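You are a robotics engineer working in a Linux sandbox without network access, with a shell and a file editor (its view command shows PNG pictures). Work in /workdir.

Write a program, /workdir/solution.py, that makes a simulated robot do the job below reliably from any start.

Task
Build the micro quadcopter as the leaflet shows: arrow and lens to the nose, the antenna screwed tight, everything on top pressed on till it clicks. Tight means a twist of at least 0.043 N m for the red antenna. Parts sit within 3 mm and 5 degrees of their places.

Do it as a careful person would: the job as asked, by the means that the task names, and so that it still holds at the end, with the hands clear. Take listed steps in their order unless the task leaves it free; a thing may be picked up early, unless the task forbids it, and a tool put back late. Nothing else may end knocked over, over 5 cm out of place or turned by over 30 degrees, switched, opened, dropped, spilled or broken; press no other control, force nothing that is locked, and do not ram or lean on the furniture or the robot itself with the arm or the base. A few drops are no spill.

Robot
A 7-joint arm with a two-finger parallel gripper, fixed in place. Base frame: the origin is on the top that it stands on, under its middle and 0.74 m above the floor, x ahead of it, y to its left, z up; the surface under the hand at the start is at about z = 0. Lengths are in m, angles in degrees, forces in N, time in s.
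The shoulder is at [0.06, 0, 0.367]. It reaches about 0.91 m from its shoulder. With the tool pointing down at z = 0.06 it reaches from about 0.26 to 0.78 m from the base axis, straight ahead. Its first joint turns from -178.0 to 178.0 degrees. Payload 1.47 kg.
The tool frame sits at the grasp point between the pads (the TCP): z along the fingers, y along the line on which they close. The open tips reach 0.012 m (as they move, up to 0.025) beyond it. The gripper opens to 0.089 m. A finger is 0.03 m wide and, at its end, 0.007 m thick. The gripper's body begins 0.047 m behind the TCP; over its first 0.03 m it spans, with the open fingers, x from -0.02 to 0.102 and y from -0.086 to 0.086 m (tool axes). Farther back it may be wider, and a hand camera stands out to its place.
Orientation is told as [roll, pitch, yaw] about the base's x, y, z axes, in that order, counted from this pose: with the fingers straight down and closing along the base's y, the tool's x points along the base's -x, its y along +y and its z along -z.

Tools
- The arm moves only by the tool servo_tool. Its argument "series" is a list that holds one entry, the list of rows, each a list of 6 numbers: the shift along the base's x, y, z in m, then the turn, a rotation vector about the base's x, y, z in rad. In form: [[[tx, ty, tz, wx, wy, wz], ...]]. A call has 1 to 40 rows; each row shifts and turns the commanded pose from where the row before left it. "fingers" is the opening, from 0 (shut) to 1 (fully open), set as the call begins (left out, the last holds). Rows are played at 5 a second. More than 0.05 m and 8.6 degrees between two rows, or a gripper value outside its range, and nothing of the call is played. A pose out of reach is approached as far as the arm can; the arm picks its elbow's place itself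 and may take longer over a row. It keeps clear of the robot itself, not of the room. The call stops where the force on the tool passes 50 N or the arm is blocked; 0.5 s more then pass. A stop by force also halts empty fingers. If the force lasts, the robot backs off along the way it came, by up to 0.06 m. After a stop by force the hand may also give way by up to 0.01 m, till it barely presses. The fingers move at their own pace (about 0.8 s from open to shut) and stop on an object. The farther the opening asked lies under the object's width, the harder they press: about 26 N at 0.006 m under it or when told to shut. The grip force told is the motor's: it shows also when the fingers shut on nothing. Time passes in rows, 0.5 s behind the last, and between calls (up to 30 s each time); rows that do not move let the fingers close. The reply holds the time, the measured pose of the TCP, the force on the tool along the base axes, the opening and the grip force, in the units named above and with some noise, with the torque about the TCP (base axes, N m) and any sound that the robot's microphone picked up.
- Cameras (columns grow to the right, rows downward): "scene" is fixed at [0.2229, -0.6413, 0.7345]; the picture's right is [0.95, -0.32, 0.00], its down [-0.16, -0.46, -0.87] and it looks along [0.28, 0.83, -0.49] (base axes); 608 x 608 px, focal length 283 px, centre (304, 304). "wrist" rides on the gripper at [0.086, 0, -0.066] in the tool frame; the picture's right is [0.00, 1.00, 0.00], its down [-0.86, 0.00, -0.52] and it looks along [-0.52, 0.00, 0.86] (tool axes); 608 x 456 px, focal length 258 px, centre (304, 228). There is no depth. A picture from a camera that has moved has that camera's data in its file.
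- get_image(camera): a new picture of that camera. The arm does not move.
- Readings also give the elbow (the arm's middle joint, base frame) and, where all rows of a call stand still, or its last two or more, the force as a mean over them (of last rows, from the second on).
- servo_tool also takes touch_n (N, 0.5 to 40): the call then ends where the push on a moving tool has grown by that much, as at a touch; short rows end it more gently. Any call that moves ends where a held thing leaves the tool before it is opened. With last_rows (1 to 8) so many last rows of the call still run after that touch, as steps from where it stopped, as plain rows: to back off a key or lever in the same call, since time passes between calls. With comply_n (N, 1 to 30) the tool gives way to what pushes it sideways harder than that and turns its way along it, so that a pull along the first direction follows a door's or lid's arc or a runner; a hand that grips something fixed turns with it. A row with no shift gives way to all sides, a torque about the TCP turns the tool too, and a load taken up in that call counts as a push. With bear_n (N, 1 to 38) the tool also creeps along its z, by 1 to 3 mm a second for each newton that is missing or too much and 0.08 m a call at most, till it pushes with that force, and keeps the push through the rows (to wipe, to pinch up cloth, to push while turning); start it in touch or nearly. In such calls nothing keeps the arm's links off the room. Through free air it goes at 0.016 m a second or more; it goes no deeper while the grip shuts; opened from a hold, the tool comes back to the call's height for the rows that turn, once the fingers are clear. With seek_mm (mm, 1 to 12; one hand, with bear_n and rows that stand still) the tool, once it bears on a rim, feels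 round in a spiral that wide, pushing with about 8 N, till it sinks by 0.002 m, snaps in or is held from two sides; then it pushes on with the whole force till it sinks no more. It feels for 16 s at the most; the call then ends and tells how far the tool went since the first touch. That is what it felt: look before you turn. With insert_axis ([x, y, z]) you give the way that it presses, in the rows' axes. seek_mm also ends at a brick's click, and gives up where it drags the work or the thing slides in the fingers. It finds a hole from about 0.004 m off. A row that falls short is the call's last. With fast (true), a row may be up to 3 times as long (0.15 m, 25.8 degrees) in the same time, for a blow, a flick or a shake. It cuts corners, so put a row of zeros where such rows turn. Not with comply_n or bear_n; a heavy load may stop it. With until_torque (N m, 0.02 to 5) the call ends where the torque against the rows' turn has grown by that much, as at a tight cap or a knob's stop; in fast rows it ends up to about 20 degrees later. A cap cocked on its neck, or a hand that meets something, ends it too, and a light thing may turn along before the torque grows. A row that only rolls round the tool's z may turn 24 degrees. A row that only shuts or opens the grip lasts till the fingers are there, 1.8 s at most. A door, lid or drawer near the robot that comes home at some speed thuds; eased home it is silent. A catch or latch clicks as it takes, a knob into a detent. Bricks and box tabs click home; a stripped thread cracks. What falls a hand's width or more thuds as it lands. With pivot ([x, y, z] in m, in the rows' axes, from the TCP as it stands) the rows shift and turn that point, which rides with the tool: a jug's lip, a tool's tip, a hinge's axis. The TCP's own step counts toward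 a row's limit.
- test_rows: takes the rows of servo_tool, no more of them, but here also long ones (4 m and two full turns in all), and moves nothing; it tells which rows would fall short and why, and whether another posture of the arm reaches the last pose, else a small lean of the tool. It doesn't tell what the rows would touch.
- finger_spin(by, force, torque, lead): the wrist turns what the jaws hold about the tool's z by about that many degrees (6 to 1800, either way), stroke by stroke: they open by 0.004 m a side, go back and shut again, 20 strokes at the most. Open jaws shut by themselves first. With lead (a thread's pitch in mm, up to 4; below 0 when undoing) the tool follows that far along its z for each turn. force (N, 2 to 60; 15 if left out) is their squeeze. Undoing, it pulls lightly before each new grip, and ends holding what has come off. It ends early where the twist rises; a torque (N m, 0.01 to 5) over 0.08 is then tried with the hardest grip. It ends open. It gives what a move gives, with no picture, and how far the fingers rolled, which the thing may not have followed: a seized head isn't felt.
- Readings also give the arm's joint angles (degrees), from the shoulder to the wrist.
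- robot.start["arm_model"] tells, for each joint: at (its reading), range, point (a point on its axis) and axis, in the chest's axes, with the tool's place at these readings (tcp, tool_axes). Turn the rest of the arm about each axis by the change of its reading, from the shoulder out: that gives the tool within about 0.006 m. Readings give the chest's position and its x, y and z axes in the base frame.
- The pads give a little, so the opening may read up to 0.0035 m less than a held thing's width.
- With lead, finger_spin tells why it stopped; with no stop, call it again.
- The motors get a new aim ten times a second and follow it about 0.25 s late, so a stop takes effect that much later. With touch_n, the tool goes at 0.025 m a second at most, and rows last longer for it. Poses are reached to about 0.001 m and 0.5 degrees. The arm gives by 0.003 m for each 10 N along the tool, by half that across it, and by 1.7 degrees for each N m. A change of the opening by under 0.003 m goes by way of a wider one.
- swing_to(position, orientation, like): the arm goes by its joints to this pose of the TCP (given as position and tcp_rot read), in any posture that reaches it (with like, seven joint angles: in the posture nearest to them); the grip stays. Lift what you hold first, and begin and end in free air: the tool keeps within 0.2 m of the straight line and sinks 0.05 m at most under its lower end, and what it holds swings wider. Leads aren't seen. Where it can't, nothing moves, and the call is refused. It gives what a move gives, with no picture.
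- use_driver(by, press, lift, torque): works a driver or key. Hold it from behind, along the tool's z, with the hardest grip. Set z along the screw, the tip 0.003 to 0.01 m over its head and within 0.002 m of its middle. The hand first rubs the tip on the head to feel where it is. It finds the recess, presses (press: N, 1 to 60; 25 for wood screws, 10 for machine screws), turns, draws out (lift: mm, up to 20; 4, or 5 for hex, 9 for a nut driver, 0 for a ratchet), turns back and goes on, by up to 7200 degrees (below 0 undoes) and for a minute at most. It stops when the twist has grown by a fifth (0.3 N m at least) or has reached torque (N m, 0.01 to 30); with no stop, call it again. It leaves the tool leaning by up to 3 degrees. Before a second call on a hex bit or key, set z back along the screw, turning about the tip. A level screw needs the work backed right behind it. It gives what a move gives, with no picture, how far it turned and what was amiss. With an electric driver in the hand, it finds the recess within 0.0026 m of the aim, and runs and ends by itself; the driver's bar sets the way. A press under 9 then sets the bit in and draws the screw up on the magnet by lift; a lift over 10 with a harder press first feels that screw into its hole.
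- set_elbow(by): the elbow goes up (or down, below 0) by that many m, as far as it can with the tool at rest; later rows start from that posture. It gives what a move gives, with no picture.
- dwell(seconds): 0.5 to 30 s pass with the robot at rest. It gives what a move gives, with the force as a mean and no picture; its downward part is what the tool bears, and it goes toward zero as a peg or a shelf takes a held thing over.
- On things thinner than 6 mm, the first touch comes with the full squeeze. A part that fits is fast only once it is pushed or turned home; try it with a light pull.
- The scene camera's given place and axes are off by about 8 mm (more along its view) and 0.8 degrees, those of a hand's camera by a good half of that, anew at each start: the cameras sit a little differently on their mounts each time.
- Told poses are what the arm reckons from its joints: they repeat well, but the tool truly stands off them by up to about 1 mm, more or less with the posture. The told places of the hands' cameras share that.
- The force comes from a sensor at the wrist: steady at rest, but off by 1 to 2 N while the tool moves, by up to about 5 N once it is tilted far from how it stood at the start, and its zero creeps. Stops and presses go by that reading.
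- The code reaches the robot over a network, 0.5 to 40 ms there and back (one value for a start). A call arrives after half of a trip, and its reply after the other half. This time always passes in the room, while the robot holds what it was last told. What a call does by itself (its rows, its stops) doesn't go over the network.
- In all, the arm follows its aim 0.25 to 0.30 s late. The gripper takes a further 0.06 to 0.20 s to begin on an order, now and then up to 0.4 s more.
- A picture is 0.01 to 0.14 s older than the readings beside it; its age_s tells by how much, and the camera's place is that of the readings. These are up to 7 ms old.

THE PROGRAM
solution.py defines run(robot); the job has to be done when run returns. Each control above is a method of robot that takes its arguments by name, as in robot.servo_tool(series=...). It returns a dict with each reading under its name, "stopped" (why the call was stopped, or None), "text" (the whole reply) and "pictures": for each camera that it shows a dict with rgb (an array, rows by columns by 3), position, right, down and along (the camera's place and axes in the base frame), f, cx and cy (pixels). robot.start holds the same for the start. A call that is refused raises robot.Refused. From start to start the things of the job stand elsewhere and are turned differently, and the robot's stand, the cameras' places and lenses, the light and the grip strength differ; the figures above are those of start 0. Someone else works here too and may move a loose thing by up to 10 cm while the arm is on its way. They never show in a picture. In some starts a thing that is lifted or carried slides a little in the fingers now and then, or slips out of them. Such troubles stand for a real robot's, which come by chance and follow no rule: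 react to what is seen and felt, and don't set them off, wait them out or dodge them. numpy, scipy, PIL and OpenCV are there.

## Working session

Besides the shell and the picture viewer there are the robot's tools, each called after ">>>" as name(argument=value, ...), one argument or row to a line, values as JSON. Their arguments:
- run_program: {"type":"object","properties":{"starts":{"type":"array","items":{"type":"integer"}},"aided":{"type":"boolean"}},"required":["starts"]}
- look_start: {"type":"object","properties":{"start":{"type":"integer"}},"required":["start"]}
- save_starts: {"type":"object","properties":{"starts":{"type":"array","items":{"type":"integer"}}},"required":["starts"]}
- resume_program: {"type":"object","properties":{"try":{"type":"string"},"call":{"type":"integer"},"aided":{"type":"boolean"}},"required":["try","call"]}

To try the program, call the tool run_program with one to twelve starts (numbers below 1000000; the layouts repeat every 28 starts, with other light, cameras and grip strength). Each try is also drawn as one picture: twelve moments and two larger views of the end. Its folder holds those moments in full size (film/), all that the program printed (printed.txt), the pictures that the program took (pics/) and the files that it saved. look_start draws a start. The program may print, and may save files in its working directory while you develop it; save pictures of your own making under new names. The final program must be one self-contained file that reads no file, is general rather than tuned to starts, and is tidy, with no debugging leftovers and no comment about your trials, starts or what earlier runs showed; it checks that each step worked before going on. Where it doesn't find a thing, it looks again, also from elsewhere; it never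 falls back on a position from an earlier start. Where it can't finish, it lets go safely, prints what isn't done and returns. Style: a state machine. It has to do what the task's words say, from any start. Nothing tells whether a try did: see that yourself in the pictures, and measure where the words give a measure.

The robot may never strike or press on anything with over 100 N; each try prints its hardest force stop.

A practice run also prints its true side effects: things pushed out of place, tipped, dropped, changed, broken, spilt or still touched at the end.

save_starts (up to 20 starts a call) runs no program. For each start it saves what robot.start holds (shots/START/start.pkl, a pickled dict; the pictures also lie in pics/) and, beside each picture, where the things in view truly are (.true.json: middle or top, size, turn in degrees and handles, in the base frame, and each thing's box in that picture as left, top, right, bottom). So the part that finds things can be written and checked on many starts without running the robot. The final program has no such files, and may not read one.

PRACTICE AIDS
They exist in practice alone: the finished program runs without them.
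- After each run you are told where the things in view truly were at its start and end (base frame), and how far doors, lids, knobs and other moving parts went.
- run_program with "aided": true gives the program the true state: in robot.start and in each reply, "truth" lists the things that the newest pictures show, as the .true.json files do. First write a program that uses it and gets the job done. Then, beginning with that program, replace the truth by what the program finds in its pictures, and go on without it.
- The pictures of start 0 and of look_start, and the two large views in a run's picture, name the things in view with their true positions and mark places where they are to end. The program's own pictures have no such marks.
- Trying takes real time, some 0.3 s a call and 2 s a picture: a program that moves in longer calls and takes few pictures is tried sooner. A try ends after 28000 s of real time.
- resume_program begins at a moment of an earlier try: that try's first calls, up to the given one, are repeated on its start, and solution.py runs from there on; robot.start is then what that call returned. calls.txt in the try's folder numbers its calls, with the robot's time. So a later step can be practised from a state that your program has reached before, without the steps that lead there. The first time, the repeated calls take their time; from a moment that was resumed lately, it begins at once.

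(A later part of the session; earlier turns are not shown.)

```bash
cd /workdir && cat src/h_*.py
```

```text
# ----------------------------------------------------------------------------------------- planner

SHOULDER = np.array([.06, 0, .367])
MOST_LEAN, MOST_SLANT, STANDOFF, RELEASE = 67, 42, .04, .007
SOUND_GRIP = 6.5   # the most that a grip may cost in which a part is fitted
DETOURS = [(0, 0, 0, 0), (.025, 0, 0, 0), (.05, 0, 0, 0), (.05, 0, .5, .5), (.08, 0, 0, 0), (.08, 0, .7, .7),
           (.08, 0, 0, .8), (.05, .4, 0, 0), (.12, 0, 0, 0), (.12, 0, 1, 1), (.12, .5, 1, 1), (.12, .5, 0, 1),
           (.2, .5, 1, 1), (.2, .5, 0, 1), (.3, .8, 1, 1)]
SKEWS = [turn(axis, degrees) for axis in (X, Z) for degrees in (20, -20)]


class Setback(Exception):
    """Something went wrong that a fresh try may put right."""


def azimuth(points):
    return np.degrees(np.arctan2(points[..., 1], points[..., 0] - SHOULDER[0]))


def lean(tools):
    return angle_between(tools[..., :3, 2], -Z)


def yaw(tools):
    twist = tools @ FINGERS_DOWN
    return np.degrees(np.arctan2(twist[..., 1, 0] - twist[..., 0, 1], twist[..., 0, 0] + twist[..., 1, 1]))


def heading(tools):
    """How far the camera's side of the hand is turned from pointing away from the robot."""
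    return (yaw(tools) - azimuth(origin(tools))) % 360 - 180


def strain(tools):
    return .6 * (lean(tools) / 40) ** 2 + .4 * (heading(tools) / 110) ** 2


def blend(a, b, shares, uprightness):
    """Attitudes between those of two tool poses, which never turn the wrist through its stop."""
    ends = np.array([a, b])
    yaws = heading(ends) + 180 + azimuth(origin(ends))
    leans = Rotation.from_matrix((ends @ FINGERS_DOWN @ turn(Z, -yaws))[:, :3, :3]).as_rotvec()
    weights = np.c_[1 - shares, shares]
    leaning = Rotation.from_rotvec((1 - uprightness[:, None]) * weights @ leans)
    return pose(leaning.as_matrix()) @ turn(Z, weights @ yaws) @ FINGERS_DOWN


def slant_cost(kind, grips, _width):
    """For each grip, the cost of holding the hand aslant while the part is upright."""
    slant = lean(grips)
    return np.where(slant < (1 if kind.joint is Joint.THREAD else MOST_SLANT), (slant / 30) ** 2, np.inf)


def ways_down(kind, grips, width, most_tilt=180, slack=0):
    """For each grip, the best way to put the part down: its cost, the tool's direction that is then up, and
    the part's direction that is up once it lies.

    Where the hand keeps a part from lying flat, it is let go on an edge from which it falls the right way.
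    A slack of 1 widens the limits by as much as a part may sit differently in the fingers than was planned.
    """
    corners, tips = kind.shape.corners[ConvexHull(kind.shape.corners).vertices], np.arange(0, 75, 5)
    costs, ups, rests = np.full(len(grips), np.inf), np.zeros((len(grips), 3)), np.zeros((len(grips), 3))
    for rest, sense in product([r for r in kind.rests if angle_between(r, Z) <= most_tilt], (1, -1)):
        flat = rest @ grips[:, :3, :3]
        k = np.nonzero(abs(flat[:, 1]) < .45)[0]
        up = flat[k] @ turn(Y, sense * tips)[:, :3, :3]
        own_up = np.einsum('nij,tnj->tni', grips[k, :3, :3], up)
        lowest = (own_up @ corners.T).min(-1)
        rising = np.diff(kind.balance * own_up[..., 2] - lowest, axis=0, append=-np.inf) > 0
        falls_right = np.logical_and.accumulate(rising) | (tips == 0)[:, None]
        room = (up @ hand(width)[0].corners.T).min(-1) + (own_up * origin(grips[k])).sum(-1) - lowest
        leaning = angle_between(-up, Z)
        cost = angle_between(rest, Z) / 12 + tips[:, None] / 20 + (leaning / 50) ** 2 + 4 * ramp(-room, -.001, .015)
        excess = np.maximum((leaning - MOST_LEAN) / 5, (-room - (0 if kind.joint is Joint.THREAD else .015)) / .005)
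        cost = np.where(falls_right & (excess < slack), cost + 2 * (excess > 0), np.inf)
        best = cost.argmin(0), np.arange(len(k))
        better = cost[best] < costs[k]
        costs[k[better]], ups[k[better]], rests[k[better]] = cost[best][better], up[best][better], rest
    return costs, ups, rests


def moving_cost(kind, grips, width):
    """For each grip, the cost of putting the part down elsewhere, if need be just as it hangs."""
    return np.minimum(ways_down(kind, grips, width)[0], 20)


@dataclass
class Grip:
    tool: np.ndarray      # in the part's frame, as the fingers begin to close
    held: np.ndarray      # the same, if they turn the part square
    width: float
    opening: float
    way: np.ndarray       # from the grip to where the open hand waits
    lift: np.ndarray      # from the grip to where the part is free
    direct: bool = False  # whether the part can go to its seat in this grip

    @property
    def askew(self):
        return apart(self.tool, self.held)[1] > 1


class Planner:
    """Chooses poses and ways for the hand in the room as it is now, apart from the part being handled."""

    def __init__(self, arm, room, handled=None):
        self.arm, self.room, self.handled = arm, room, handled
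        self.obstacles = room.obstacles(but=handled)
        self.tree = KDTree(self.obstacles[:, :3])

    def reachable(self, tools, passing=False):
        """Whether the arm takes each pose with ease and with room for its wrist and forearm.

        In passing it may come nearer to its stops, and is left to keep clear of its own stand.
        """
        joints, easy = self.arm.kinematics.solve(tools, Kinematics.PASSING if passing else Kinematics.EASY)
        easy &= abs(joints[:, 6] + heading(tools)) < 150
        _, points, axes = self.arm.kinematics.forward(joints)
        elbow, wrist, flange = points[:, 3], points[:, 5], points[:, 6]
        balls = np.stack([wrist + .03 * axes[:, 5], wrist - .03 * axes[:, 5], flange, flange - .07 * axes[:, 6],
                          .75 * wrist + .25 * elbow, (wrist + elbow) / 2], 1)
        gaps = [self.room.ground(balls), (self.room.backdrop if passing else self.room.furniture)(balls),
                self.tree.query(balls, distance_upper_bound=.06)[0]]
        return easy & (np.min(gaps, (0, 2)) > .054)

    @staticmethod
    def misses(shape, at, obstacles, margin):
        local = transform(inverse(at), obstacles[:, :3])
        near = ((local > shape.corners.min(0) - .015) & (local < shape.corners.max(0) + .015)).all(1)
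        return not near.any() or (shape.distance(local[near]) - obstacles[near, 3]).min() > margin

    def clear(self, tool, opening, margin=0.):
        shape, points = hand(opening)
        return (self.room.clearance(transform(tool, points)).min() > margin + .7 * MM
                and self.misses(shape, tool, self.obstacles, margin))

    def snags(self, cloud, way):
        """Whether a part would catch on another one when drawn out this way."""
        eye, covered = cloud.mean(0) + unit(way), np.zeros(len(cloud), bool)
        for shape, at in self.room.bodies(but=self.handled):
            points = transform(inverse(at), [eye, *cloud])
            if norm(points - shape.middle, axis=1).min() < shape.radius + .02:
                covered |= shape.cast(points[0], points[1:] - points[0])[1] < .997
        return covered.mean() > .04

    def way_up(self, tool, width, part, way_in):
        """A short straight way by which the closed hand can draw a part out, or None."""
        for way in (way_in, STANDOFF * Z):
            if not self.snags(part.cloud, way) and all(self.clear(shift(s * way) @ tool, width) for s in (.2, .5, 1)):
                return way
        return None

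    def way_out(self, tool, opening, part, spare=-np.inf):
        """A short straight way by which the open hand can come to a part or leave it, or None.

        The hand keeps at least the gap spare from the part, and comes no nearer to it than it is at tool.
        """
        closing, cloud = tool[:3, 1], part.cloud
        gap = hand(opening)[0].distance(transform(inverse(tool), cloud)).min() - .3 * MM
        up, own = unit(Z - closing[2] * closing), np.c_[cloud, np.full(len(cloud), np.clip(gap, spare, MM))]
        for way in STANDOFF * np.array([up, -tool[:3, 2], *turn(closing, [35, -35])[:, :3, :3] @ up]):
            poses = shift(np.outer([0, .2, .5, 1], way)) @ tool
            if (all(self.clear(p, opening) and self.misses(hand(opening)[0], p, own, 0) for p in poses)
                    and self.room.furniture(cloud + way).min() > 2 * MM):
                return way
        return None

    def seat_for(self, step, grip, width, margin=0.):
        """Of the seats that are alike, one that the hand can take the part to, and the way out; or None."""
        if lean(grip) > (4 if step.kind.joint is Joint.THREAD else MOST_SLANT + 5):
            return None
        seats = self.room.frame @ step.seats
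        for seat in seats[np.argsort(strain(seats @ grip))[:3]]:
            tools = shift(np.outer([0, .008, .018, .03], Z)) @ seat @ grip
            if all(self.clear(tool, width, margin) for tool in tools):
                spare = -np.inf if margin < 0 else MM / 2
                way = self.way_out(shift(-margin * Z) @ tools[0], width + RELEASE, Item(step.kind, seat), spare)
                if way is not None and self.reachable(tools[:1], passing=margin < 0)[0]:
                    return inverse(self.room.frame) @ seat, way
        return None

    def worked_out(self, item, grip, held, pinch):
        """The whole plan for a grip, or None. The fingers must meet no other part, even if they close too far."""
        tool, own, width = item.pose @ grip, transform(inverse(held), item.kind.shape.cloud), pinch.width
        if not (self.clear(tool, width) and hand(width + 3 * MM)[0].distance(own).min() >= min(pinch.spare, 0)
                and all(self.misses(hand(share * width)[0], tool, self.obstacles, 0) for share in (.8, .6))):
            return None
        for gap in (.016, .011, .007) if np.allclose(grip, held) else (.026, .018, .011):
            opening = min(width + gap, FULL_OPENING)
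            way = self.way_out(tool, opening, item, pinch.spare)
            if way is not None and self.reachable(shift([way, 1.5 * way]) @ tool, passing=True).all():
                lift = way if item in self.room.built else self.way_up(tool, width, item, way)
                return None if lift is None else Grip(grip, held, width, opening, way, lift)
        return None

    def grips(self, item, extra_cost, failed=(), nipping=False, askew=False, most=np.inf):
        """Yields the grips that the hand can take on a part, the cheapest first."""
        options = []
        for pinch, skew in product(item.kind.nips if nipping else item.kind.pinches, SKEWS if askew else [pose()]):
            tips = shift(fingertip(pinch.width) * Z)
            grips = pinch.tools @ tips @ skew @ inverse(tips)
            tools = item.pose @ grips
            k = np.nonzero(lean(tools) < MOST_LEAN)[0]
            k = k[self.room.clearance(transform(tools[k], hand(pinch.width)[0].corners)).min(1) > .7 * MM]
            costs = pinch.costs[k] + strain(tools[k]) + extra_cost(item.kind, pinch.tools[k], pinch.width)
            for other in failed if len(k) else []:
                away, turned = apart(other, tools[k])
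                costs += 1.5 * ramp(turned, 45, 5) * (away < .03)
            options += [(cost, grips[i], pinch.tools[i], pinch) for cost, i in zip(costs, k) if cost < most]
        options.sort(key=lambda option: option[0])
        for first in range(0, len(options), 200):
            batch = [option[1:] for option in options[first:first + 200]]
            reachable = self.reachable(item.pose @ np.array([grip for grip, *_ in batch]))
            yield from filter(None, (self.worked_out(item, *option) for option in compress(batch, reachable)))

    def righting_grips(self, item, failed=()):
        """Yields the grips in which a part can be put down upright, or at least nearer to that."""
        most_tilt = max(angle_between(item.pose[:3, 2], Z) - 45, 0)
        return self.grips(item, lambda *grips: ways_down(*grips, most_tilt)[0], failed)

    def grip_for(self, step, failed):
        """A sound grip that takes the handled part to the step's seat, else one to put it down better; or None."""
        item = self.handled
        for grip in islice(self.grips(item, slant_cost, failed, most=SOUND_GRIP), 150) if step else ():
            if self.seat_for(step, grip.tool, grip.width):
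                return replace(grip, direct=True)
        moving = [self.grips(item, moving_cost, failed, nipping, askew) for askew, nipping in product((0, 1), (0, 1))]
        return next(chain(self.righting_grips(item, failed), *moving), None)

    def free_spots(self):
        """Open places on the board or in front of it, at an easy reach and off its edges, the best first."""
        local = np.vstack([grid(np.arange(-.24, .25, .02), np.arange(-.1, .07, .02), [0]),
                           grid(np.arange(-.3, .31, .02), [-.185], [0])])
        local = local[abs(local[:, :2]).max(1) > .11]
        spots = transform(self.room.jig, local)
        spots[:, 2] = self.room.ground_height(spots)
        space = np.minimum(self.tree.query(spots)[0], self.room.furniture(spots + .07 * Z) - .03)
        reach = norm((spots - SHOULDER)[:, :2], axis=1)
        inset = (BOARD_HALF - abs(local[:, :2])).min(1)
        merit = np.minimum(space, .085) - .15 * np.maximum(abs(reach - .5) - .06, 0) + .02 * ramp(inset, .02, .08)
        order = np.argsort(-merit)
        return spots[order][space[order] > .04]

    def rests(self, grip, width):
        """Yields tool poses for putting the handled part down in the open, the way out, and how it then lies."""
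        kind = self.handled.kind
        (cost,), (up,), (rest,) = ways_down(kind, grip[None], width, slack=1)
        attitude = align(up, Z) if cost < np.inf else FINGERS_DOWN
        part = attitude @ inverse(grip)
        hands = np.vstack([hand(opening)[0].corners for opening in (width, width + 2 * RELEASE)])
        lowest = min(transform(part, kind.shape.corners)[:, 2].min(), transform(attitude, hands)[:, 2].min() - MM)
        centred = shift([*-origin(part @ shift(kind.shape.middle))[:2], -lowest]) @ attitude
        lying = (align(part[:3, :3] @ rest, Z) if cost < np.inf else pose()) @ pose(part[:3, :3])
        lying = lying @ shift(-kind.shape.middle)
        lying = shift(-transform(lying, kind.shape.corners)[:, 2].min() * Z) @ lying
        for spot in self.free_spots()[:40]:
            places = shift(spot) @ turn(Z, np.arange(0, 360, 20))
            places = places[self.reachable(places @ centred)]
            for place in places[np.argsort(strain(places @ centred))]:
                tool = place @ centred
                way = self.way_out(tool, width + 2 * RELEASE, Item(kind, tool @ inverse(grip)))
                if way is not None:
                    yield tool, way, Item(kind, place @ lying)

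    def rest_for(self, grip, width):
        """The tool's pose for putting the handled part down so that it can be righted, and the way out."""
        first = None
        for tool, way, lying in islice(self.rests(grip, width), 0, 120, 3):
            if lying.pose[2, 2] > .9 or len(list(islice(self.righting_grips(lying), 4))) == 4:
                return tool, way
            first = first or (tool, way)
        if first is None:
            raise Setback(f'no room to put the {self.handled.kind.name} down')
        return first

    def viewpoints(self, target, distance, earlier):
        """Yields tool poses that put target in the middle of the picture, unlike the earlier views."""
        mount = self.arm.mount
        outward = np.cross(unit((target - SHOULDER) * (1, 1, 0)), Z)
        attitudes = turn(outward, [0, 20, 35, -20])[:, None] @ turn(Z, np.arange(0, 360, 15)) @ FINGERS_DOWN
        backs = shift(-origin(mount @ shift(np.outer([1, 1.35], distance * Z))))
        tools = (shift(target) @ attitudes.reshape(-1, 1, 4, 4) @ backs).reshape(-1, 4, 4)
        eyes = origin(tools @ mount)
        costs = strain(tools) + np.resize([0, 1], len(tools)) + 2 * ramp(angle_between(eyes - target, Z), 35, 60)
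        costs += .002 * abs(heading(tools) - heading(self.arm.tool))
        unlike = [angle_between(eyes - target, origin(view.camera) - target) for view in earlier]
        costs += 2 * ramp(np.min(unlike, axis=0, initial=55), 55, 10)
        marks = target + .012 * directions(8) * (1, 1, .3)
        for shape, at in self.room.screens(target, but=self.handled) if self.handled else []:
            costs += [3 * (shape.cast(eye, transform(inverse(at), marks) - eye)[1] < 1).mean()
                      for eye in transform(inverse(at), eyes)]
        order = np.argsort(costs)
        for k in order[self.reachable(tools[order])]:
            if self.room.in_sight(eyes[k], target) and self.clear(tools[k], FULL_OPENING, .008):
                yield tools[k]

    def detour(self, start, goal, lift, inward, at_ends, midway):
        """Poses that lead up, across and down, with the gap to keep at each.

        The way rises by lift and bends toward the frame by the share inward. The hand is righted by the share
        at_ends where the way across begins and ends, and by the share midway in between.
        """
        low = max(start[2, 3], goal[2, 3])
        a, b, middle = (np.r_[origin(p)[:2], max(low, min(low + lift, .36))] for p in (start, goal, self.room.frame))
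        a, b = (p + .06 * inward * unit(middle - p) for p in (a, b))
        via = (a + b) / 2 * (1 - inward) + middle * inward
        turning = abs(heading(goal) - heading(start)) + abs(azimuth(b) - azimuth(a)) + lean(goal) + lean(start)
        across = 2 + 2 * int(max((norm(via - a) + norm(b - via)) / .036, turning / 8))
        up, down = (2 + 2 * int(norm(q - origin(p)) / .03) for p, q in ((start, a), (goal, b)))
        stages = np.cumsum([0, up, across // 2, across // 2, down])
        along = partial(np.interp, np.arange(stages[-1] + 1), stages)
        points = np.transpose([along(axis) for axis in zip(origin(start), a, via, b, origin(goal))])
        poses = shift(points) @ blend(start, goal, along([0, 0, .5, 1, 1]), along([0, at_ends, midway, at_ends, 0]))
        return poses, np.where(along([0, 1, 1, 1, 0]) < 1, -MM, .005)

    def route(self, goal, opening, hold=None):
        """A low way from the tool to goal that clears everything, also with a part held at hold; or None."""
        start = self.arm.tool
        for detour in DETOURS:
            poses, gaps = (column[1:] for column in self.detour(start, goal, *detour))
            if all(self.clear(p, opening, gap) and self.clears_part(p, hold, gap) for p, gap in zip(poses, gaps)):
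                way = poses[1::2]
                if (self.reachable(way[1:], passing=True).all()
                        and not self.arm.objection(way[::-(len(way) // 30 + 1)][::-1])):
                    return list(way)
        return None

    def clears_part(self, tool, hold, margin):
        if hold is None:
            return True
        shape, at = self.handled.kind.shape, tool @ hold
        return (self.room.clearance(transform(at, shape.corners)).min() > margin
                and self.misses(shape, at, self.obstacles, margin))
```

```bash
cd /workdir && cat src/i_*.py
```

```text
# ----------------------------------------------------------------------------------- state machine

NEAR, WIDE = .175, .33
TWIST, THREAD_MM = .058, .7
ENGAGED = .003
MOST_TRIES = 24
ROCKING = MM * np.array([(0, 0, 1.5), (3, 0, 1.5), (-3, 0, 1.5), (0, 3, 1.5), (0, -3, 1.5)])
NUDGES = MM * np.array([(0, 0, 0), (0, 0, 0), (1.3, 0, 0), (-1.3, 0, 0), (0, 1, 0), (0, -1, 0)])


class State(Enum):
    FIND_FRAME = auto()
    REFIND_FRAME = auto()
    SURVEY = auto()
    CHOOSE = auto()
    INSPECT = auto()
    GRIP = auto()
    SEAT = auto()
    PRESS = auto()
    SCREW = auto()
    CHECK = auto()
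    REFASTEN = auto()
    UNFASTEN = auto()
    SET_DOWN = auto()
    FIND_FALLEN = auto()
    FINISH = auto()


class Slip(Setback):
    """The held part has left the fingers."""


class Builder:
    """Each state is the method of the same name, which returns the state to go to."""

    def __init__(self, robot):
        self.robot, self.arm = robot, Arm(robot)
        self.steps = list(leaflet_steps())   # those that are still to do
        self.room = self.item = self.plan = None
        self.hold = None       # the held part's pose in the tool's frame
        self.views = []        # the latest pictures of the part in hand
        self.failed = []       # the tool poses of grips that didn't work
        self.tries = self.surveys = 0
        self.snaps = 0         # the snaps heard before the fingers last closed on a part
        self.tight = False     # whether the antenna has taken the full twist
        self.jolted = False    # whether the hand has worked on the build since the frame was last seen in place
        self.clearing = False  # whether the part in hand is only taken out of another one's way
        self.lost_catches = 0  # those that have let go and could not be closed again

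    def run(self, state=State.FIND_FRAME):
        while state is not State.FINISH and self.tries <= MOST_TRIES:
            try:
                state = getattr(self, state.name.lower())()
            except (Setback, self.robot.Refused) as trouble:
                print(f'{state.name}: {trouble}')
                state = self.recover(trouble)
        self.finish()

    def recover(self, trouble):
        self.tries += 1
        if self.room is None:
            return State.FIND_FRAME
        if isinstance(trouble, Slip):
            return State.FIND_FALLEN
        return State.CHOOSE if self.hold is None else State.SET_DOWN

    @property
    def step(self):
        return self.steps[0]

    @property
    def clicked(self):
        return self.arm.snaps > self.snaps

    @property
    def open_catches(self):
        due = sum(item.kind.joint is Joint.CATCH for item in self.room.built)
        return due - self.arm.snaps + len(self.arm.pops)

    def needed(self, kind):
        return sum(step.kind is kind for step in self.steps)

    def due(self, item):
        """Whether a part is to go on now."""
        return not self.clearing and any(step.kind is item.kind for step in self.steps[:1])

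    def step_of(self, item, steps):
        """The one of these steps on whose seat a part is."""
        return min((step for step in steps if step.kind is item.kind),
                   key=lambda step: apart(self.room.frame @ step.seat, item.pose)[0])

    def planner(self):
        return Planner(self.arm, self.room, self.item)

    # moves

    def move(self, poses, stride=.04, **options):
        """Follows the poses and returns why that was stopped, if it was. Notices a part that slips out."""
        stopped = self.arm.follow(poses, stride, **options)
        if self.hold is not None and ('left the tool' in str(stopped) or self.arm.opening < self.plan.width - .006):
            self.item.pose, self.hold = self.arm.tool @ self.hold, None
            raise Slip(f'the {self.item.kind.name} slipped out of the fingers')
        return stopped

    def rise(self, height, stride=.01, **options):
        return self.move([shift(height * Z) @ self.arm.tool], stride, **options)

    def take_route(self, goals, opening=None):
        """Goes to the first of the goals to which there is a clear way; returns whether there was one."""
        planner = Planner(self.arm, self.room, self.item if self.hold is not None else None)
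        options = {} if opening is None else {'fingers': opening / FULL_OPENING}
        for goal in goals:
            way = planner.route(goal, max(opening or 0, self.arm.opening), self.hold)
            if way:
                if self.move(way, **options):
                    self.rise(.03, touch_n=10)
                    raise Setback('the arm was stopped on its way')
                return True
        return False

    def travel(self, goals, opening=None):
        if self.arm.contortion > 35:
            self.arm.raise_elbow()
        if self.arm.contortion > 50:
            self.straighten()
        goals = list(islice(goals, 6))
        if not self.take_route(goals, opening):
            self.rise(.03, touch_n=5)
            if not self.take_route(goals, opening):
                raise Setback('no clear way')

    def straighten(self):
        """Lifts the hand high over the frame, where the arm can swing back into its usual posture."""
        turns = sorted(range(-150, 151, 60), key=lambda turned: abs(turned - heading(self.arm.tool)))
        if not self.take_route(map(self.room.perch, turns)):
            self.rise(max(.3 - self.arm.tool[2, 3], .01), .02, touch_n=5)
        self.arm.swing(self.room.perch())

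    def arrive(self, goal, stride, touch):
        """Goes straight to goal, feeling its way; returns how far short of it the tool came to rest."""
        for _ in range(2):
            if self.move([goal], stride, touch_n=touch) or apart(self.arm.tool, goal)[0] < 1.2 * MM:
                break
        return apart(self.arm.tool, goal)[0]

    def close_on_part(self):
        """Takes the planned grip from where the hand waits."""
        item, plan = self.item, self.plan
        tool = item.pose @ plan.tool
        if self.arm.objection([tool]):
            raise Setback(f'the arm does not reach the {item.kind.name}')
        self.snaps = self.arm.snaps
        self.jolted |= self.room.on_build(item.centre)
        arrived = self.arrive(tool, .005, 4) < .003
        if arrived:
            self.arm.set_opening(0)
        if not arrived or abs(self.arm.opening - plan.width) > max(.3 * plan.width * plan.askew, .0035):
            self.arm.set_opening(plan.opening)
            self.move([shift(plan.way) @ tool], .01)
            raise Setback(f'the fingers missed the {item.kind.name}')
        if plan.askew:
            plan.width = min(plan.width, self.arm.opening)
        off = inverse(self.arm.tool) @ tool
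        self.hold = shift(-origin(off)[1] * Y) @ off @ inverse(plan.tool)

    def grip_seated(self):
        self.plan = next(self.planner().grips(self.item, slant_cost), None)
        if self.plan is None:
            raise Setback(f'there is no grip on the seated {self.item.kind.name}')
        self.arm.set_opening(self.plan.opening)
        self.travel([shift(self.plan.way) @ self.item.pose @ self.plan.tool])
        self.close_on_part()

    def height_over(self, seat):
        return (self.arm.tool @ self.hold)[2, 3] - (self.room.frame @ seat)[2, 3]

    def push(self, seat, most):
        """Pushes the held part down in short steps, giving way sideways, until it clicks or the push is at most."""
        unloaded = self.arm.force
        for _ in range(40):
            push = self.arm.force - unloaded
            if self.clicked or push[2] > (most if self.height_over(seat) < .0045 else min(most, 10)):
                break
            self.arm.urge(MM * np.r_[.1 * push[:2], -.7])
        if push[2] > 3.5:
            self.arm.urge(origin(self.arm.tool) - origin(self.arm.aim))

    def let_go(self, opening, way):
        self.item.pose, self.hold = self.arm.tool @ self.hold, None
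        self.arm.set_opening(opening)
        self.move([shift(way) @ self.arm.tool], .01)

    # looking

    def look_at(self, target, distance, earlier=()):
        self.travel(self.planner().viewpoints(target, distance, earlier), FULL_OPENING)
        return self.arm.look()

    def look_around(self, target, distance, count):
        views = []
        for _ in range(count):
            views.append(self.look_at(target, distance, views))
        return views

    def look_over(self):
        """Pictures of the whole work place, taken from other places each time."""
        self.item, views = None, []
        shifts = [(0, -.07, .05), (.07, .05, -.11), (-.06, -.14, 0)]
        along, *across = shifts[self.surveys % len(shifts)]
        self.surveys += 1
        for k, x in enumerate(np.linspace(-.28, .28, 5) + along):
            target = origin(self.room.jig @ shift((x, across[k % 2], -.01)))
            with suppress(Setback):
                views.append(self.look_at(target, WIDE, views[-1:] if self.surveys > 1 else ()))
        return views

    def discover(self, views):
        for kind in dict.fromkeys(step.kind for step in self.steps):
            self.room.discover(kind, self.needed(kind), views)

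    def measure_hold(self, view):
        """Fits the held part in the picture; returns how far it has moved in the fingers, and turned."""
        guesses = [self.hold, inverse(self.plan.held)] if self.plan.askew else [self.hold]
        hold, score = best_fit(fit_in_hand(self.item.kind.shape, view, guess) for guess in guesses)
        moved, turned = apart(self.hold, hold)
        if score < (MATCH / 2 if moved < 1.5 * MM else MATCH - .12):
            raise Setback(f'the {self.item.kind.name} is not in the fingers as it should be')
        self.hold = hold
        return moved, turned

    def measure_frame(self, view):
        room = self.room
        hiding = room.build()[1:] + [(self.item.kind.shape, view.tool @ self.hold)]
        frame, score = polish(room.frame_shape, [Sight(view, hiding)], room.frame,
                              (.001, .001, .0002, .0003, .0003, .01), (4, 2.5, 1.5, 1.5))
        if score > MATCH - .15:
            room.move_frame(shift((room.frame[2, 3] - frame[2, 3]) * Z) @ frame)

    # states

    def find_frame(self):
        pictures = self.robot.start['pictures']
        if self.tries:
            side = turn(Z, [45, -45, 0, 90, -90][self.tries % 5])
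            self.arm.swing(side @ shift((.5, 0, .42)) @ turn(Z, 180) @ FINGERS_DOWN)
            pictures = {name: self.robot.get_image(camera=name)['pictures'][name] for name in pictures}
        room = Room(find_board([View(p, camera_pose(p), 0, np.eye(4)) for p in pictures.values()]))
        self.arm.set_opening(FULL_OPENING)
        self.arm.swing(room.perch())
        self.arm.balance_white(room.frame)
        top = self.arm.look()
        if room.find_frame(top) < MATCH / 2:
            raise Setback('the frame is not in the picture')
        self.room = room
        try:
            wide = [top] + self.look_over()
            room.find_leaflet(wide)
            near = self.look_around(origin(room.frame) + .01 * Z, NEAR + .01, 3)
            mount, score = room.fit_frame(near, wide)
            if score < MATCH:
                raise Setback('the pictures of the frame disagree')
        except Setback:
            self.room = None
            raise
        self.arm.mount, self.tries = mount, 0
        room.find_leaflet(wide)
        self.discover(wide + near[:1])
        return State.CHOOSE

    def refind_frame(self):
        self.item, views = None, []
        for _ in range(4):
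            views.append(self.look_at(origin(self.room.frame) + .01 * Z, NEAR + .01, views))
            if len(views) > 1 and self.room.follow_frame(views[-2:]):
                self.jolted = False
                self.discover(views)
                return State.CHOOSE
        print('The frame has left its nest.')
        return State.FINISH

    def survey(self):
        self.tries += 2
        self.discover(self.look_over())
        return State.CHOOSE

    def choose(self):
        self.clearing = False
        if self.jolted:
            return State.REFIND_FRAME
        if self.arm.pops and self.open_catches > self.lost_catches:
            return State.REFASTEN
        if not self.steps:
            return State.FINISH
        items = self.room.strays() or [item for item in self.room.loose if item.kind is self.step.kind]
        self.item = max(items, key=lambda item: item.score - item.trouble, default=None)
        return State.INSPECT if items else State.SURVEY

    def inspect(self):
        room, item = self.room, self.item
        self.views = views = []
        fits = [(item.pose, 0)]
        with suppress(Setback):
            views.append(self.look_at(item.centre, NEAR))
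            for _ in range(3):
                views.append(self.look_at(item.centre, NEAR, views))
                fits = room.identify(item.kind, room.sights(views, item.centre, item), item.centre, [item.pose])
                if fits[0][1] < MATCH / 2 or not item.kind.in_doubt(fits):
                    break
        found = fits[0][1] > MATCH
        if found:
            (item.pose, item.score), item.near = fits[0], True
        else:
            room.dismiss(item)
        room.refresh(views, item)
        self.discover(views)
        if not found:
            raise Setback(f'the {item.kind.name} is not where it was seen')
        return State.GRIP if self.clearing or item in (room.strays() or [item]) else State.CHOOSE

    def grip(self):
        room, item = self.room, self.item
        self.clearing |= any(stray is not item for stray in room.strays())
        self.plan = plan = self.planner().grip_for(self.step if self.due(item) else None, self.failed)
        if plan is None:
            return self.make_room()
        self.failed.append(item.pose @ plan.tool)
        item.trouble += .2
        self.arm.set_opening(plan.opening)
        self.travel([shift(plan.way) @ item.pose @ plan.tool])
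        if not room.confirm(item, self.arm.look(), self.views):
            raise Setback(f'the {item.kind.name} has been moved')
        self.close_on_part()
        self.failed.pop()
        if self.clicked:
            self.let_go(plan.opening, plan.way)
            return State.CHECK
        if item.kind.joint is Joint.THREAD and apart(room.frame @ self.step.seat, item.pose)[0] < item.kind.lead:
            return State.SCREW
        self.move([shift(plan.lift) @ item.pose @ plan.tool], .01)
        self.measure_hold(self.arm.look())
        return State.SEAT if plan.direct else State.SET_DOWN

    def make_room(self):
        """Turns to the part that is nearest to one that can't be gripped. If that is seated, it comes off again."""
        room, blocked = self.room, self.item
        blocked.trouble += .2
        self.item = room.hindrance(blocked) if self.due(blocked) or blocked in room.strays() else None
        if self.item is None:
            raise Setback(f'there is no grip on the {blocked.kind.name}')
        self.tries += 1
        self.clearing = True
        return State.INSPECT if self.item in room.loose else State.UNFASTEN

    def unfasten(self):
        """Takes a seated duct off. It is rocked until its catch lets go, or it would lift the frame as well."""
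        room, item, pops = self.room, self.item, len(self.arm.pops)
        item.trouble += .5
        self.grip_seated()
        seated, tool = item.pose, self.arm.tool
        for rocking in ROCKING:
            if len(self.arm.pops) == pops:
                self.move([shift(rocking) @ tool], .001, touch_n=8)
        if len(self.arm.pops) == pops:
            self.move([tool], .001, touch_n=8)
            self.let_go(self.plan.opening, self.plan.way)
            item.pose = seated
            raise Setback(f'the {item.kind.name} does not come off')
        undone = self.step_of(item, leaflet_steps())
        self.steps = [step for step in leaflet_steps() if step in self.steps or step is undone]
        room.built.remove(item)
        room.loose.append(item)
        self.move(shift([ROCKING[0], STANDOFF * Z]) @ tool, .004)
        return State.SET_DOWN

    def seat(self):
        kind, width = self.step.kind, self.plan.width
        choice = self.planner().seat_for(self.step, inverse(self.hold), width, -1.5 * MM)
        if choice is None:
            raise Setback(f'the {kind.name} cannot go to its seat as it is held')
        seat, way = choice

        def above(height):
            return shift(height * Z) @ self.room.frame @ seat @ inverse(self.hold)

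        self.jolted = True
        self.travel([above(kind.lead + .012)])
        for nudge in NUDGES:
            view = self.arm.look()
            moved, turned = self.measure_hold(view)
            if moved > .003 or turned > 6:
                self.tries += 1
                return State.SEAT
            self.measure_frame(view)
            nudge = shift(self.arm.tool[:3, :3] @ nudge * (1, 1, 0))
            self.arrive(nudge @ above(kind.lead + .002), .004, 3)
            self.move([nudge @ above(-MM if kind.joint is Joint.THREAD else ENGAGED)], .001, touch_n=3)
            entered = self.height_over(seat) < kind.lead - 1.5 * MM
            if kind.joint is Joint.THREAD:
                if entered:
                    return State.SCREW
            elif self.fasten(seat) if kind.push else entered:
                self.let_go(width + RELEASE, way)
                return State.CHECK if kind.push or self.clicked else State.PRESS
            self.rise(kind.lead + .012 - self.height_over(seat), .006)
        raise Setback(f'the {kind.name} does not go onto its seat')

    def fasten(self, seat):
        """Pushes the held part home. One that jams just short of it is let fall straight, and pushed again."""
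        kind = self.item.kind
        self.push(seat, kind.push)
        engaged = self.height_over(seat) < ENGAGED
        if kind.joint is Joint.PINS:
            return engaged
        if engaged and not self.clicked:
            self.arm.set_opening(self.plan.width + RELEASE)
            self.arm.set_opening(0)
            self.push(seat, kind.push)
        return self.clicked

    def press(self):
        """Presses a part that lies on its seat home with the shut fingertips, which leaves it free to settle."""
        top = self.room.frame @ self.step.seat @ shift(self.item.kind.shape.corners[:, 2].max() * Z)
        tools = top @ turn(Z, [90, -90]) @ FINGERS_DOWN @ shift(-fingertip(0) * Z)
        tool = tools[strain(tools).argmin()]
        self.arm.set_opening(0)
        self.travel([shift(.015 * Z) @ tool])
        if not self.move([shift(.004 * Z) @ tool], .004, touch_n=3):
            self.move([shift(-.006 * Z) @ tool], .0007, touch_n=8)
        self.rise(STANDOFF)
        return State.CHECK

    def screw(self):
        """Starts the thread without letting go, then spins the antenna on until it has twice taken the twist."""
        stud, grip_height = origin(self.room.frame @ self.step.seat), self.arm.tool[2, 3]
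        turns = np.arange(10, 140, 10)
        self.move(shift(stud - np.outer(turns / 360, THREAD_MM * MM * Z)) @ turn(Z, -turns) @ shift(-stud)
                  @ self.arm.tool, until_torque=1.5 * TWIST)
        self.let_go(self.plan.width + 1.5 * RELEASE, 0 * Z)
        stops = 0
        for degrees in (540, 720, 360, 360, 360, 360, 360):
            self.move([shift([*stud[:2], grip_height]) @ turn(Z, yaw(self.arm.tool)) @ FINGERS_DOWN], .002, touch_n=3)
            stopped = str(self.arm.spin(degrees, torque=TWIST, lead=THREAD_MM, force=15))
            if 'hold nothing' in stopped:
                raise Slip('the antenna has fallen off its stud')
            stops = stops + 1 if 'twist' in stopped else 0
            if stops == 2:
                break
        self.tight = stops == 2
        self.rise(STANDOFF)
        return State.CHECK

    def check(self):
        room, item = self.room, self.item
        step = self.step_of(item, self.steps)
        seats = room.frame @ step.seats
        item.pose = seats[apart(seats, item.pose)[1].argmin()]
        fast = self.tight if item.kind.joint is Joint.THREAD else self.clicked
        seated = (room.on_seat(item, [self.arm.look()], fast)
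                  or room.on_seat(item, self.look_around(item.centre, NEAR, 2), fast))
        if not seated or not (fast or item.kind.joint is Joint.PINS):
            raise Setback(f'the {item.kind.name} is not fast on its seat')
        self.steps.remove(step)
        room.loose.remove(item)
        room.built.append(item)
        self.item, self.failed, self.tries, self.jolted = None, [], 0, False
        return State.CHOOSE

    def refasten(self):
        """Grips and lightly presses the parts around the place where a catch let go, until one clicks."""
        suspects = [item for item in self.room.built if item.kind.joint is Joint.CATCH]
        for self.item in sorted(suspects, key=lambda item: norm(item.centre - self.arm.pops[-1]))[:5]:
            seated = self.item.pose
            with suppress(Setback):
                self.grip_seated()
                self.push(inverse(self.room.frame) @ seated, 4)
                self.let_go(self.plan.opening, self.plan.way)
            self.item.pose = seated
            if self.open_catches <= self.lost_catches:
                return State.CHOOSE
        self.lost_catches += 1
        return State.CHOOSE

    def set_down(self):
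        self.tries += 1
        for _ in range(3):
            tool, way = self.planner().rest_for(inverse(self.hold), self.plan.width)
            self.travel([shift(.025 * Z) @ tool])
            moved = turned = 0
            with suppress(Setback):
                moved, turned = self.measure_hold(self.arm.look())
            if moved < 1.5 * MM and turned < 1.5:
                break
        if not self.move([shift(.003 * Z) @ tool], .004, touch_n=3):
            self.move([shift(-.001 * Z) @ tool], .001, touch_n=2)
        self.let_go(self.plan.width + 2 * RELEASE, way)
        self.item.near, self.failed = False, []
        return State.INSPECT if self.due(self.item) and not self.jolted else State.CHOOSE

    def find_fallen(self):
        below = self.item.centre
        below[2] = self.room.ground_height(below) + .01
        self.room.loose.remove(self.item)
        self.item, self.failed = None, []
        self.rise(.03, touch_n=5)
        self.discover(self.look_around(below, (NEAR + WIDE) / 2, 2))
        return State.CHOOSE

    def finish(self):
        if self.hold is not None:
            with suppress(Setback, self.robot.Refused):
                self.set_down()
        if self.hold is not None:
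            with suppress(Setback):
                self.rise(-self.arm.tool[2, 3], .003, touch_n=3)
                self.let_go(self.plan.width + RELEASE, STANDOFF * Z)
        if self.room:
            with suppress(Setback, self.robot.Refused):
                self.item = None
                self.travel(self.planner().viewpoints(origin(self.room.frame), WIDE, ()), FULL_OPENING)
        undone = [step.kind.name for step in self.steps] + ['a catch that has let go'] * self.lost_catches
        print(f'Not done: {", ".join(undone)}.' if undone else 'The quadcopter is built.')


def run(robot):
    Builder(robot).run()
```

```bash
cd /workdir && ls runs | tail -30; ls runs/055_start130; cat dev/sum.py; cat dev/lg.py; cat dev/trace.py
```

```text
048_start90
049_start116
050_start111
050_start112
050_start113
050_start114
050_start115
050_start117
050_start118
050_start119
050_start120
050_start121
050_start122
050_start123
051_start119
052_start119
053_start119
054_start119
055_start124
055_start125
055_start126
055_start127
055_start128
055_start129
055_start130
055_start131
055_start133
055_start145
055_start146
055_start147
calls.txt
film
film.png
log.pkl
pics
printed.txt
solution.py
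trace.txt
import sys,glob,re
for d in sorted(glob.glob(f'/workdir/runs/{sys.argv[1]}*'),key=lambda d:int(d.split('start')[-1])):
    t=open(d+'/trace.txt').read().split('\n'); st=''; out=[]
    for l in t:
        if l.startswith('=='):
            m=re.match(r'== (\w+) #(\d+) t=(\S+) tries=(\d+) built=(\d+) ?([a-z ]*)',l); st=f'{m[1]}#{m[2]} {m[6].strip()}'
            if m[1] in ('survey','refasten','set_down','find_fallen'): out.append('  '+st+f' tries={m[4]}')
        elif '!!' in l and not re.match(r'  !! (measure_hold)',l): out.append('  '+st+' '+l.strip()[:130])
        elif 'HEARD' in l and not l.endswith('HEARD snap'): out.append('  '+st+' '+l.split()[0]+' '+l[l.index('HEARD'):])
        elif 'REFUSED' in l or 'set_elbow' in l or 'Traceback' in l: out.append('  '+st+' '+(l.strip()[:60]+' '+l[l.find('j='):] if 'j=' in l else l.strip()[:200]))
    j=' '.join(t); print(d.split('/')[-1],'snaps',j.count('snap'),'pops',len(re.findall(r'HEARD[^#=]*pop',j)),'maxF',max([max(abs(float(x)) for x in f.split(',')) for f in re.findall(r'F=\[([^\]]*)\]',j)]),'last',st); print('\n'.join(out))
import sys,time,pickle,glob,re; sys.path.insert(0,'/workdir/dev')
import importlib, prog
from prog import *
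from mont import montage
from off import overlay, text
from PIL import Image
exec(open('/workdir/dev/trace.py').read())
np.set_printoptions(precision=2,suppress=True,linewidth=160)
class Fake:
    Refused=type('Refused',(Exception,),{})
    def __init__(s,start): s.start=start
    def test_rows(s,**k): return {}
class Log:
    def __init__(s,name):
        s.dir=sorted(glob.glob(f'/workdir/runs/{name}'))[0]; s.e=[]
        with open(s.dir+'/log.pkl','rb') as f:
            while True:
                try: s.e.append(pickle.load(f))
                except EOFError: break
        s.start=s.e[0][1]
        s.v={e[1]:e for e in s.e if e[0]=='view'}
        s.states=[e for e in s.e if e[0]=='state']
        fs=sorted(glob.glob(s.dir+'/pics/*_wrist.png'),key=lambda f:int(f.split('/')[-1].split('_')[0]))
        s.files=dict(zip(list(s.v)[::-1],fs[::-1]))
    def rgb(s,n): return np.array(Image.open(s.files[n]).convert('RGB'))
    def view(s,n,mount=None):
        _,n,tool,op,m,gains,f,c=s.v[n]
        return View(dict(f=f,cx=c[0],cy=c[1],rgb=s.rgb(n)),tool,op,m if mount is None else mount,gains)
    def views(s,a,b,mount=None): return [s.view(n,mount) for n in s.v if a<=n<=b]
    def state(s,n,name=None):
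        return [e for e in s.states if e[2]<=n and (name is None or e[1]==name)][-1]
    def builder(s,n,name=None):
        e=s.state(n,name); b=Builder(Fake(s.start)); _restore(b,e[3]); T=e[3]['tool']
        b.arm.reading=dict(s.start,position=origin(T),tcp_rot=Rotation.from_matrix((T@FINGERS_DOWN)[:3,:3]).as_euler('xyz',degrees=True),grip_width=e[3]['opening'])
        return b
fmt=_fmt
def whole(v,bodies=(),scale=1,gamma=.75,label=None):
    im=cv2.resize((255*np.clip(v.rgb/255.,0,1)**gamma).astype(np.uint8),None,fx=scale,fy=scale,interpolation=cv2.INTER_CUBIC)
    for shape,T in bodies:
        o,_,local=Sight(v).features(shape,T[None],True); P=transform(local,o[...,:3])[0]
        for p in v.pixels(P[P[:,2]>.02])*scale: cv2.circle(im,(int(p[0]),int(p[1])),0,(255,0,255),-1)
    im=im[::-1,::-1].copy()
    return text(im,label) if label else im
def zoom(v,point,size=.12,out=400,bodies=(),gamma=.75,label=None):
    loc=transform(inverse(v.camera),np.array(point)[None])[0]; c=v.pixels(loc); w=size*v.focal/max(loc[2],.05); s=out/w
    A=np.array([[s,0,out/2-s*(c[0]-.5)],[0,s,out/2-s*(c[1]-.5)]])
    im=cv2.warpAffine(v.rgb,A,(out,out),flags=cv2.INTER_CUBIC); im=(255*np.clip(im/255.,0,1)**gamma).astype(np.uint8)
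    for shape,T in bodies:
        o,_,local=Sight(v).features(shape,T[None],True); P=transform(local,o[...,:3])[0]
        for p in (v.pixels(P[P[:,2]>.02])-c)*s+out/2: cv2.circle(im,(int(round(p[0])),int(round(p[1]))),1,(255,0,255),-1)
    im=im[::-1,::-1].copy()
    return text(im,label) if label else im
def flat(v,T,cx,cy,size,z=0,out=600,step=.01,gamma=.75):
    g=(np.arange(out)-out/2+.5)*size/out; Xg,Yg=np.meshgrid(g+cx,cy-g)
    P=transform(T,np.stack([Xg,Yg,Xg*0+z],-1)); im=v.sample(v.project(P),method=cv2.INTER_CUBIC)
    im=(255*np.clip(im/255.,0,1)**gamma).astype(np.uint8).copy()
    for x in np.arange(np.ceil((cx-size/2)/step),np.floor((cx+size/2)/step)+1)*step:
        for y in np.arange(np.ceil((cy-size/2)/step),np.floor((cy+size/2)/step)+1)*step:
            cv2.drawMarker(im,(int((x-cx)/size*out+out/2),int((cy-y)/size*out+out/2)),(255,0,255) if round(x/step)%5 or round(y/step)%5 else (0,255,0),cv2.MARKER_CROSS,3)
    return im


# ---- development trace
import pickle, time, traceback
RESUME = None
MOST_TRIES = 12
class _Proxy:
    def __init__(s, robot, out, n=0):
        s._r, s._out, s.n, s.start, s.Refused, s.clock = robot, out, n, robot.start, robot.Refused, 0
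    def __getattr__(s, name):
        f = getattr(s._r, name)
        def call(**kw):
            s.n += 1
            try:
                r = f(**kw)
            except s._r.Refused as e:
                s._out(f'  #{s.n} {name} REFUSED {e}'); raise
            s.clock = r.get('clock', s.clock)
            if name == 'test_rows':
                if r.get('would fall short'): s._out(f"  #{s.n} test_rows {str(r.get('would fall short'))[:200]}")
            elif name == 'get_image':
                s._out(f'  #{s.n} image' + (f" HEARD {r['heard']}" if r.get('heard') else ''))
            else:
                rows = len(kw['series'][0]) if 'series' in kw else ''
                opts = {k: (round(v, 3) if isinstance(v, float) else v) for k, v in kw.items() if k not in ('series', 'position', 'orientation', 'like')}
                s._out(f"  #{s.n} t={s.clock} {name} {rows} {opts} p={r['position']} rot={r['tcp_rot']} F={r['force']} w={r['grip_width']} g={r['finger_force']} j={[round(a) for a in r['joint angles']]}"
                       + (f" STOP {r['stopped']}" if r.get('stopped') else '') + (f" HEARD {r['heard']}" if r.get('heard') else ''))
            return r
        return call
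def _fmt(p):
    return f"({p[0,3]*1e3:.1f},{p[1,3]*1e3:.1f},{p[2,3]*1e3:.1f}) tilt {angle_between(p[:3,2],Z):.1f} yaw {np.degrees(np.arctan2(p[1,0],p[0,0])):.1f}"
def _snap(b):
    r = b.room; it = lambda i: (i.kind.name, i.pose.copy(), i.score, i.near, i.trouble)
    return dict(mount=b.arm.mount, told=b.arm.told_mount, gains=b.arm.gains, tool=b.arm.tool, opening=b.arm.opening, hold=b.hold, failed=list(b.failed), tries=b.tries, surveys=b.surveys,
                plan=b.plan and dict(b.plan.__dict__), snaps=(b.snaps, b.arm.snaps, list(b.arm.pops), b.tight, b.lost_catches), joints=b.arm.reading['joint angles'], steps=[leaflet_steps().index(s) for s in b.steps],
                room=r and dict(frame=r.frame, jig=r.jig, leaflet=r.leaflet, built=[it(i) for i in r.built], loose=[it(i) for i in r.loose], dismissed=[it(i) for i in r.dismissed]),
                item=r.loose.index(b.item) if r and b.item in r.loose else None)
def _restore(b, s):
    ALL = leaflet_steps(); kinds = {st.kind.name: st.kind for st in ALL}; it = lambda t: Item(kinds[t[0]], *t[1:])
    b.arm.mount, b.arm.told_mount, b.arm.gains = s['mount'], s['told'], s['gains']
    b.hold, b.failed, b.tries, b.surveys = s['hold'], s['failed'], s['tries'], s['surveys']
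    if 'snaps' in s:
        b.snaps, b.arm.snaps, b.arm.pops, b.tight, b.lost_catches = s['snaps']; b.steps = [ALL[i] for i in s['steps']]
    b.plan = s['plan'] and Grip(**{'held': s['plan']['tool'], 'lift': s['plan']['way'], **s['plan']})
    if s['room']:
        q = s['room']; b.room = r = Room(q['frame']); r.jig, r.leaflet = q['jig'], q['leaflet']
        if isinstance(q['built'], int):
            r.built = [Item(st.kind, r.frame @ st.seat) for st in ALL[:q['built']]]; b.steps = ALL[q['built']:]
            b.snaps = b.arm.snaps = sum(i.kind.joint is Joint.CATCH for i in r.built)
        else:
            r.built = [it(t) for t in q['built']]
        r.loose, r.dismissed = [it(t) for t in q['loose']], [it(t) for t in q['dismissed']]
        b.item = None if s['item'] is None else r.loose[s['item']]
def run(robot):
    tf, lf = open('trace.txt', 'w'), open('log.pkl', 'wb')
    def out(s): tf.write(s + '\n'); tf.flush()
    def log(*a): pickle.dump(a, lf); lf.flush()
    px = _Proxy(robot, out, RESUME[1] if RESUME else 0)
    if RESUME:
        px.start = {**RESUME[3], **{k: v for k, v in robot.start.items() if k not in ('pictures', 'arm_model')}}
        px.start['pictures'] = RESUME[3]['pictures']
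    start0 = RESUME[3] if RESUME else {k: ({c: {a: b for a, b in p.items() if a != 'rgb'} for c, p in v.items()} if k == 'pictures' else v) for k, v in robot.start.items()}
    log('start', start0)
    if RESUME:
        now, px.start = px.start, start0
    b = Builder(px)
    if RESUME:
        b.arm.reading = now; b.arm.aim = b.arm.tool; _restore(b, RESUME[2])
    def wrap(cls, name, before=None, after=None):
        f = getattr(cls, name)
        def g(*a, **k):
            t = time.process_time()
            if before: before(*a, **k)
            try:
                r = f(*a, **k)
            except Setback as e:
                out(f'  !! {name}: {e}'); raise
            if after: after(r, time.process_time() - t, *a, **k)
            return r
        setattr(cls, name, g)
    for st in State:
        n = st.name.lower()
        def before(s, n=n):
            out(f"== {n} #{px.n} t={px.clock} tries={s.tries} built={len(s.room.built) if s.room else 0} " + (f'{s.item.kind.name} {_fmt(s.item.pose)} score {s.item.score:.2f}' if s.item else ''))
            log('state', n, px.n, _snap(s))
        wrap(Builder, n, before)
    wrap(Builder, 'straighten', before=lambda s: out(f"  !! straighten {s.arm.reading['joint angles']} vs {s.arm.kinematics.solve(s.arm.tool[None])[0][0].round()}"))
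    wrap(Builder, 'push', after=lambda r, t, s, seat, most: out(f'  pressed clicked={s.clicked} height {s.height_over(seat)*1e3:.1f}'))
    wrap(Arm, 'look', after=lambda v, t, s: log('view', px.n, v.tool, v.opening, v.mount, s.gains, v.focal, v.centre))
    seen = []
    def discovered(r, t, s, v):
        new = [i for i in s.room.loose if i not in seen]; seen.extend(new)
        if new or t > .1: out(f'  discover {t:.1f}s missing {len(s.steps) - len(s.room.loose)} frame {_fmt(s.room.frame)}' + ''.join(f'\n     {i.kind.name} {_fmt(i.pose)} {i.score:.2f}' for i in new))
    wrap(Builder, 'discover', after=discovered)
    wrap(Room, 'follow_frame', after=lambda r, t, s, v: out(f'  follow_frame {t:.1f}s {_fmt(s.frame)}'))
    wrap(Builder, 'measure_hold', after=lambda r, t, s, v: (out(f'  hold moved {r[0]*1e3:.2f} turned {r[1]:.1f} score {agreement(s.item.kind.shape,[Sight(v,in_hand=True,frame=v.tool)],s.hold[None],True)[0]:.2f} part {_fmt(s.arm.tool@s.hold)}'), log('hold', px.n, s.item.kind.name, s.hold)))
    wrap(Builder, 'measure_frame', after=lambda r, t, s, v: out(f'  frame {_fmt(s.room.frame)}'))
    wrap(Planner, 'grip_for', after=lambda r, t, s, *a: out(f'  grip_for {t:.1f}s ' + (f'direct={r.direct} w={r.width*1e3:.1f} open={r.opening*1e3:.1f} lean={lean(s.handled.pose@r.tool):.0f} slant={lean(r.tool):.0f} heading={heading(s.handled.pose@r.tool):.0f} at={(origin(r.tool)*1e3).round(1)}' if r else 'None')))
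    wrap(Room, 'confirm', after=lambda r, t, s, item, *a: out(f'  confirm {r} {_fmt(item.pose)}'))
    def seat_fit(r, t, s, item, views, clicked):
        sights = [Sight(view, hiding=s.bodies(but=item)) for view in views]
        fitted, score = polish(item.kind.shape, sights, item.pose, (.0005, .0005, .003, .02, .02, .05), (4, 3, 2, 1.5))
        out(f'  on_seat {r} clicked={clicked} score {score:.2f} off {_fmt(inverse(item.pose)@fitted)}')
    wrap(Room, 'on_seat', after=seat_fit)
    try:
        if RESUME:
            first = State[RESUME[0].upper()]
            state = first
            while state is not State.FINISH and b.tries <= MOST_TRIES:
                try:
                    state = getattr(b, state.name.lower())()
                except (Setback, b.robot.Refused) as trouble:
                    print(f'{state.name}: {trouble}')
                    state = b.recover(trouble)
                if len(RESUME) > 4 and len(b.room.built) >= RESUME[4]: break
            b.finish()
        else:
            b.run()
    except Exception:
        out(traceback.format_exc()); raise
    finally:
        print(f'clock {px.clock} calls {px.n} cpu {time.process_time():.0f} rss {__import__("resource").getrusage(0).ru_maxrss//1024}')
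```

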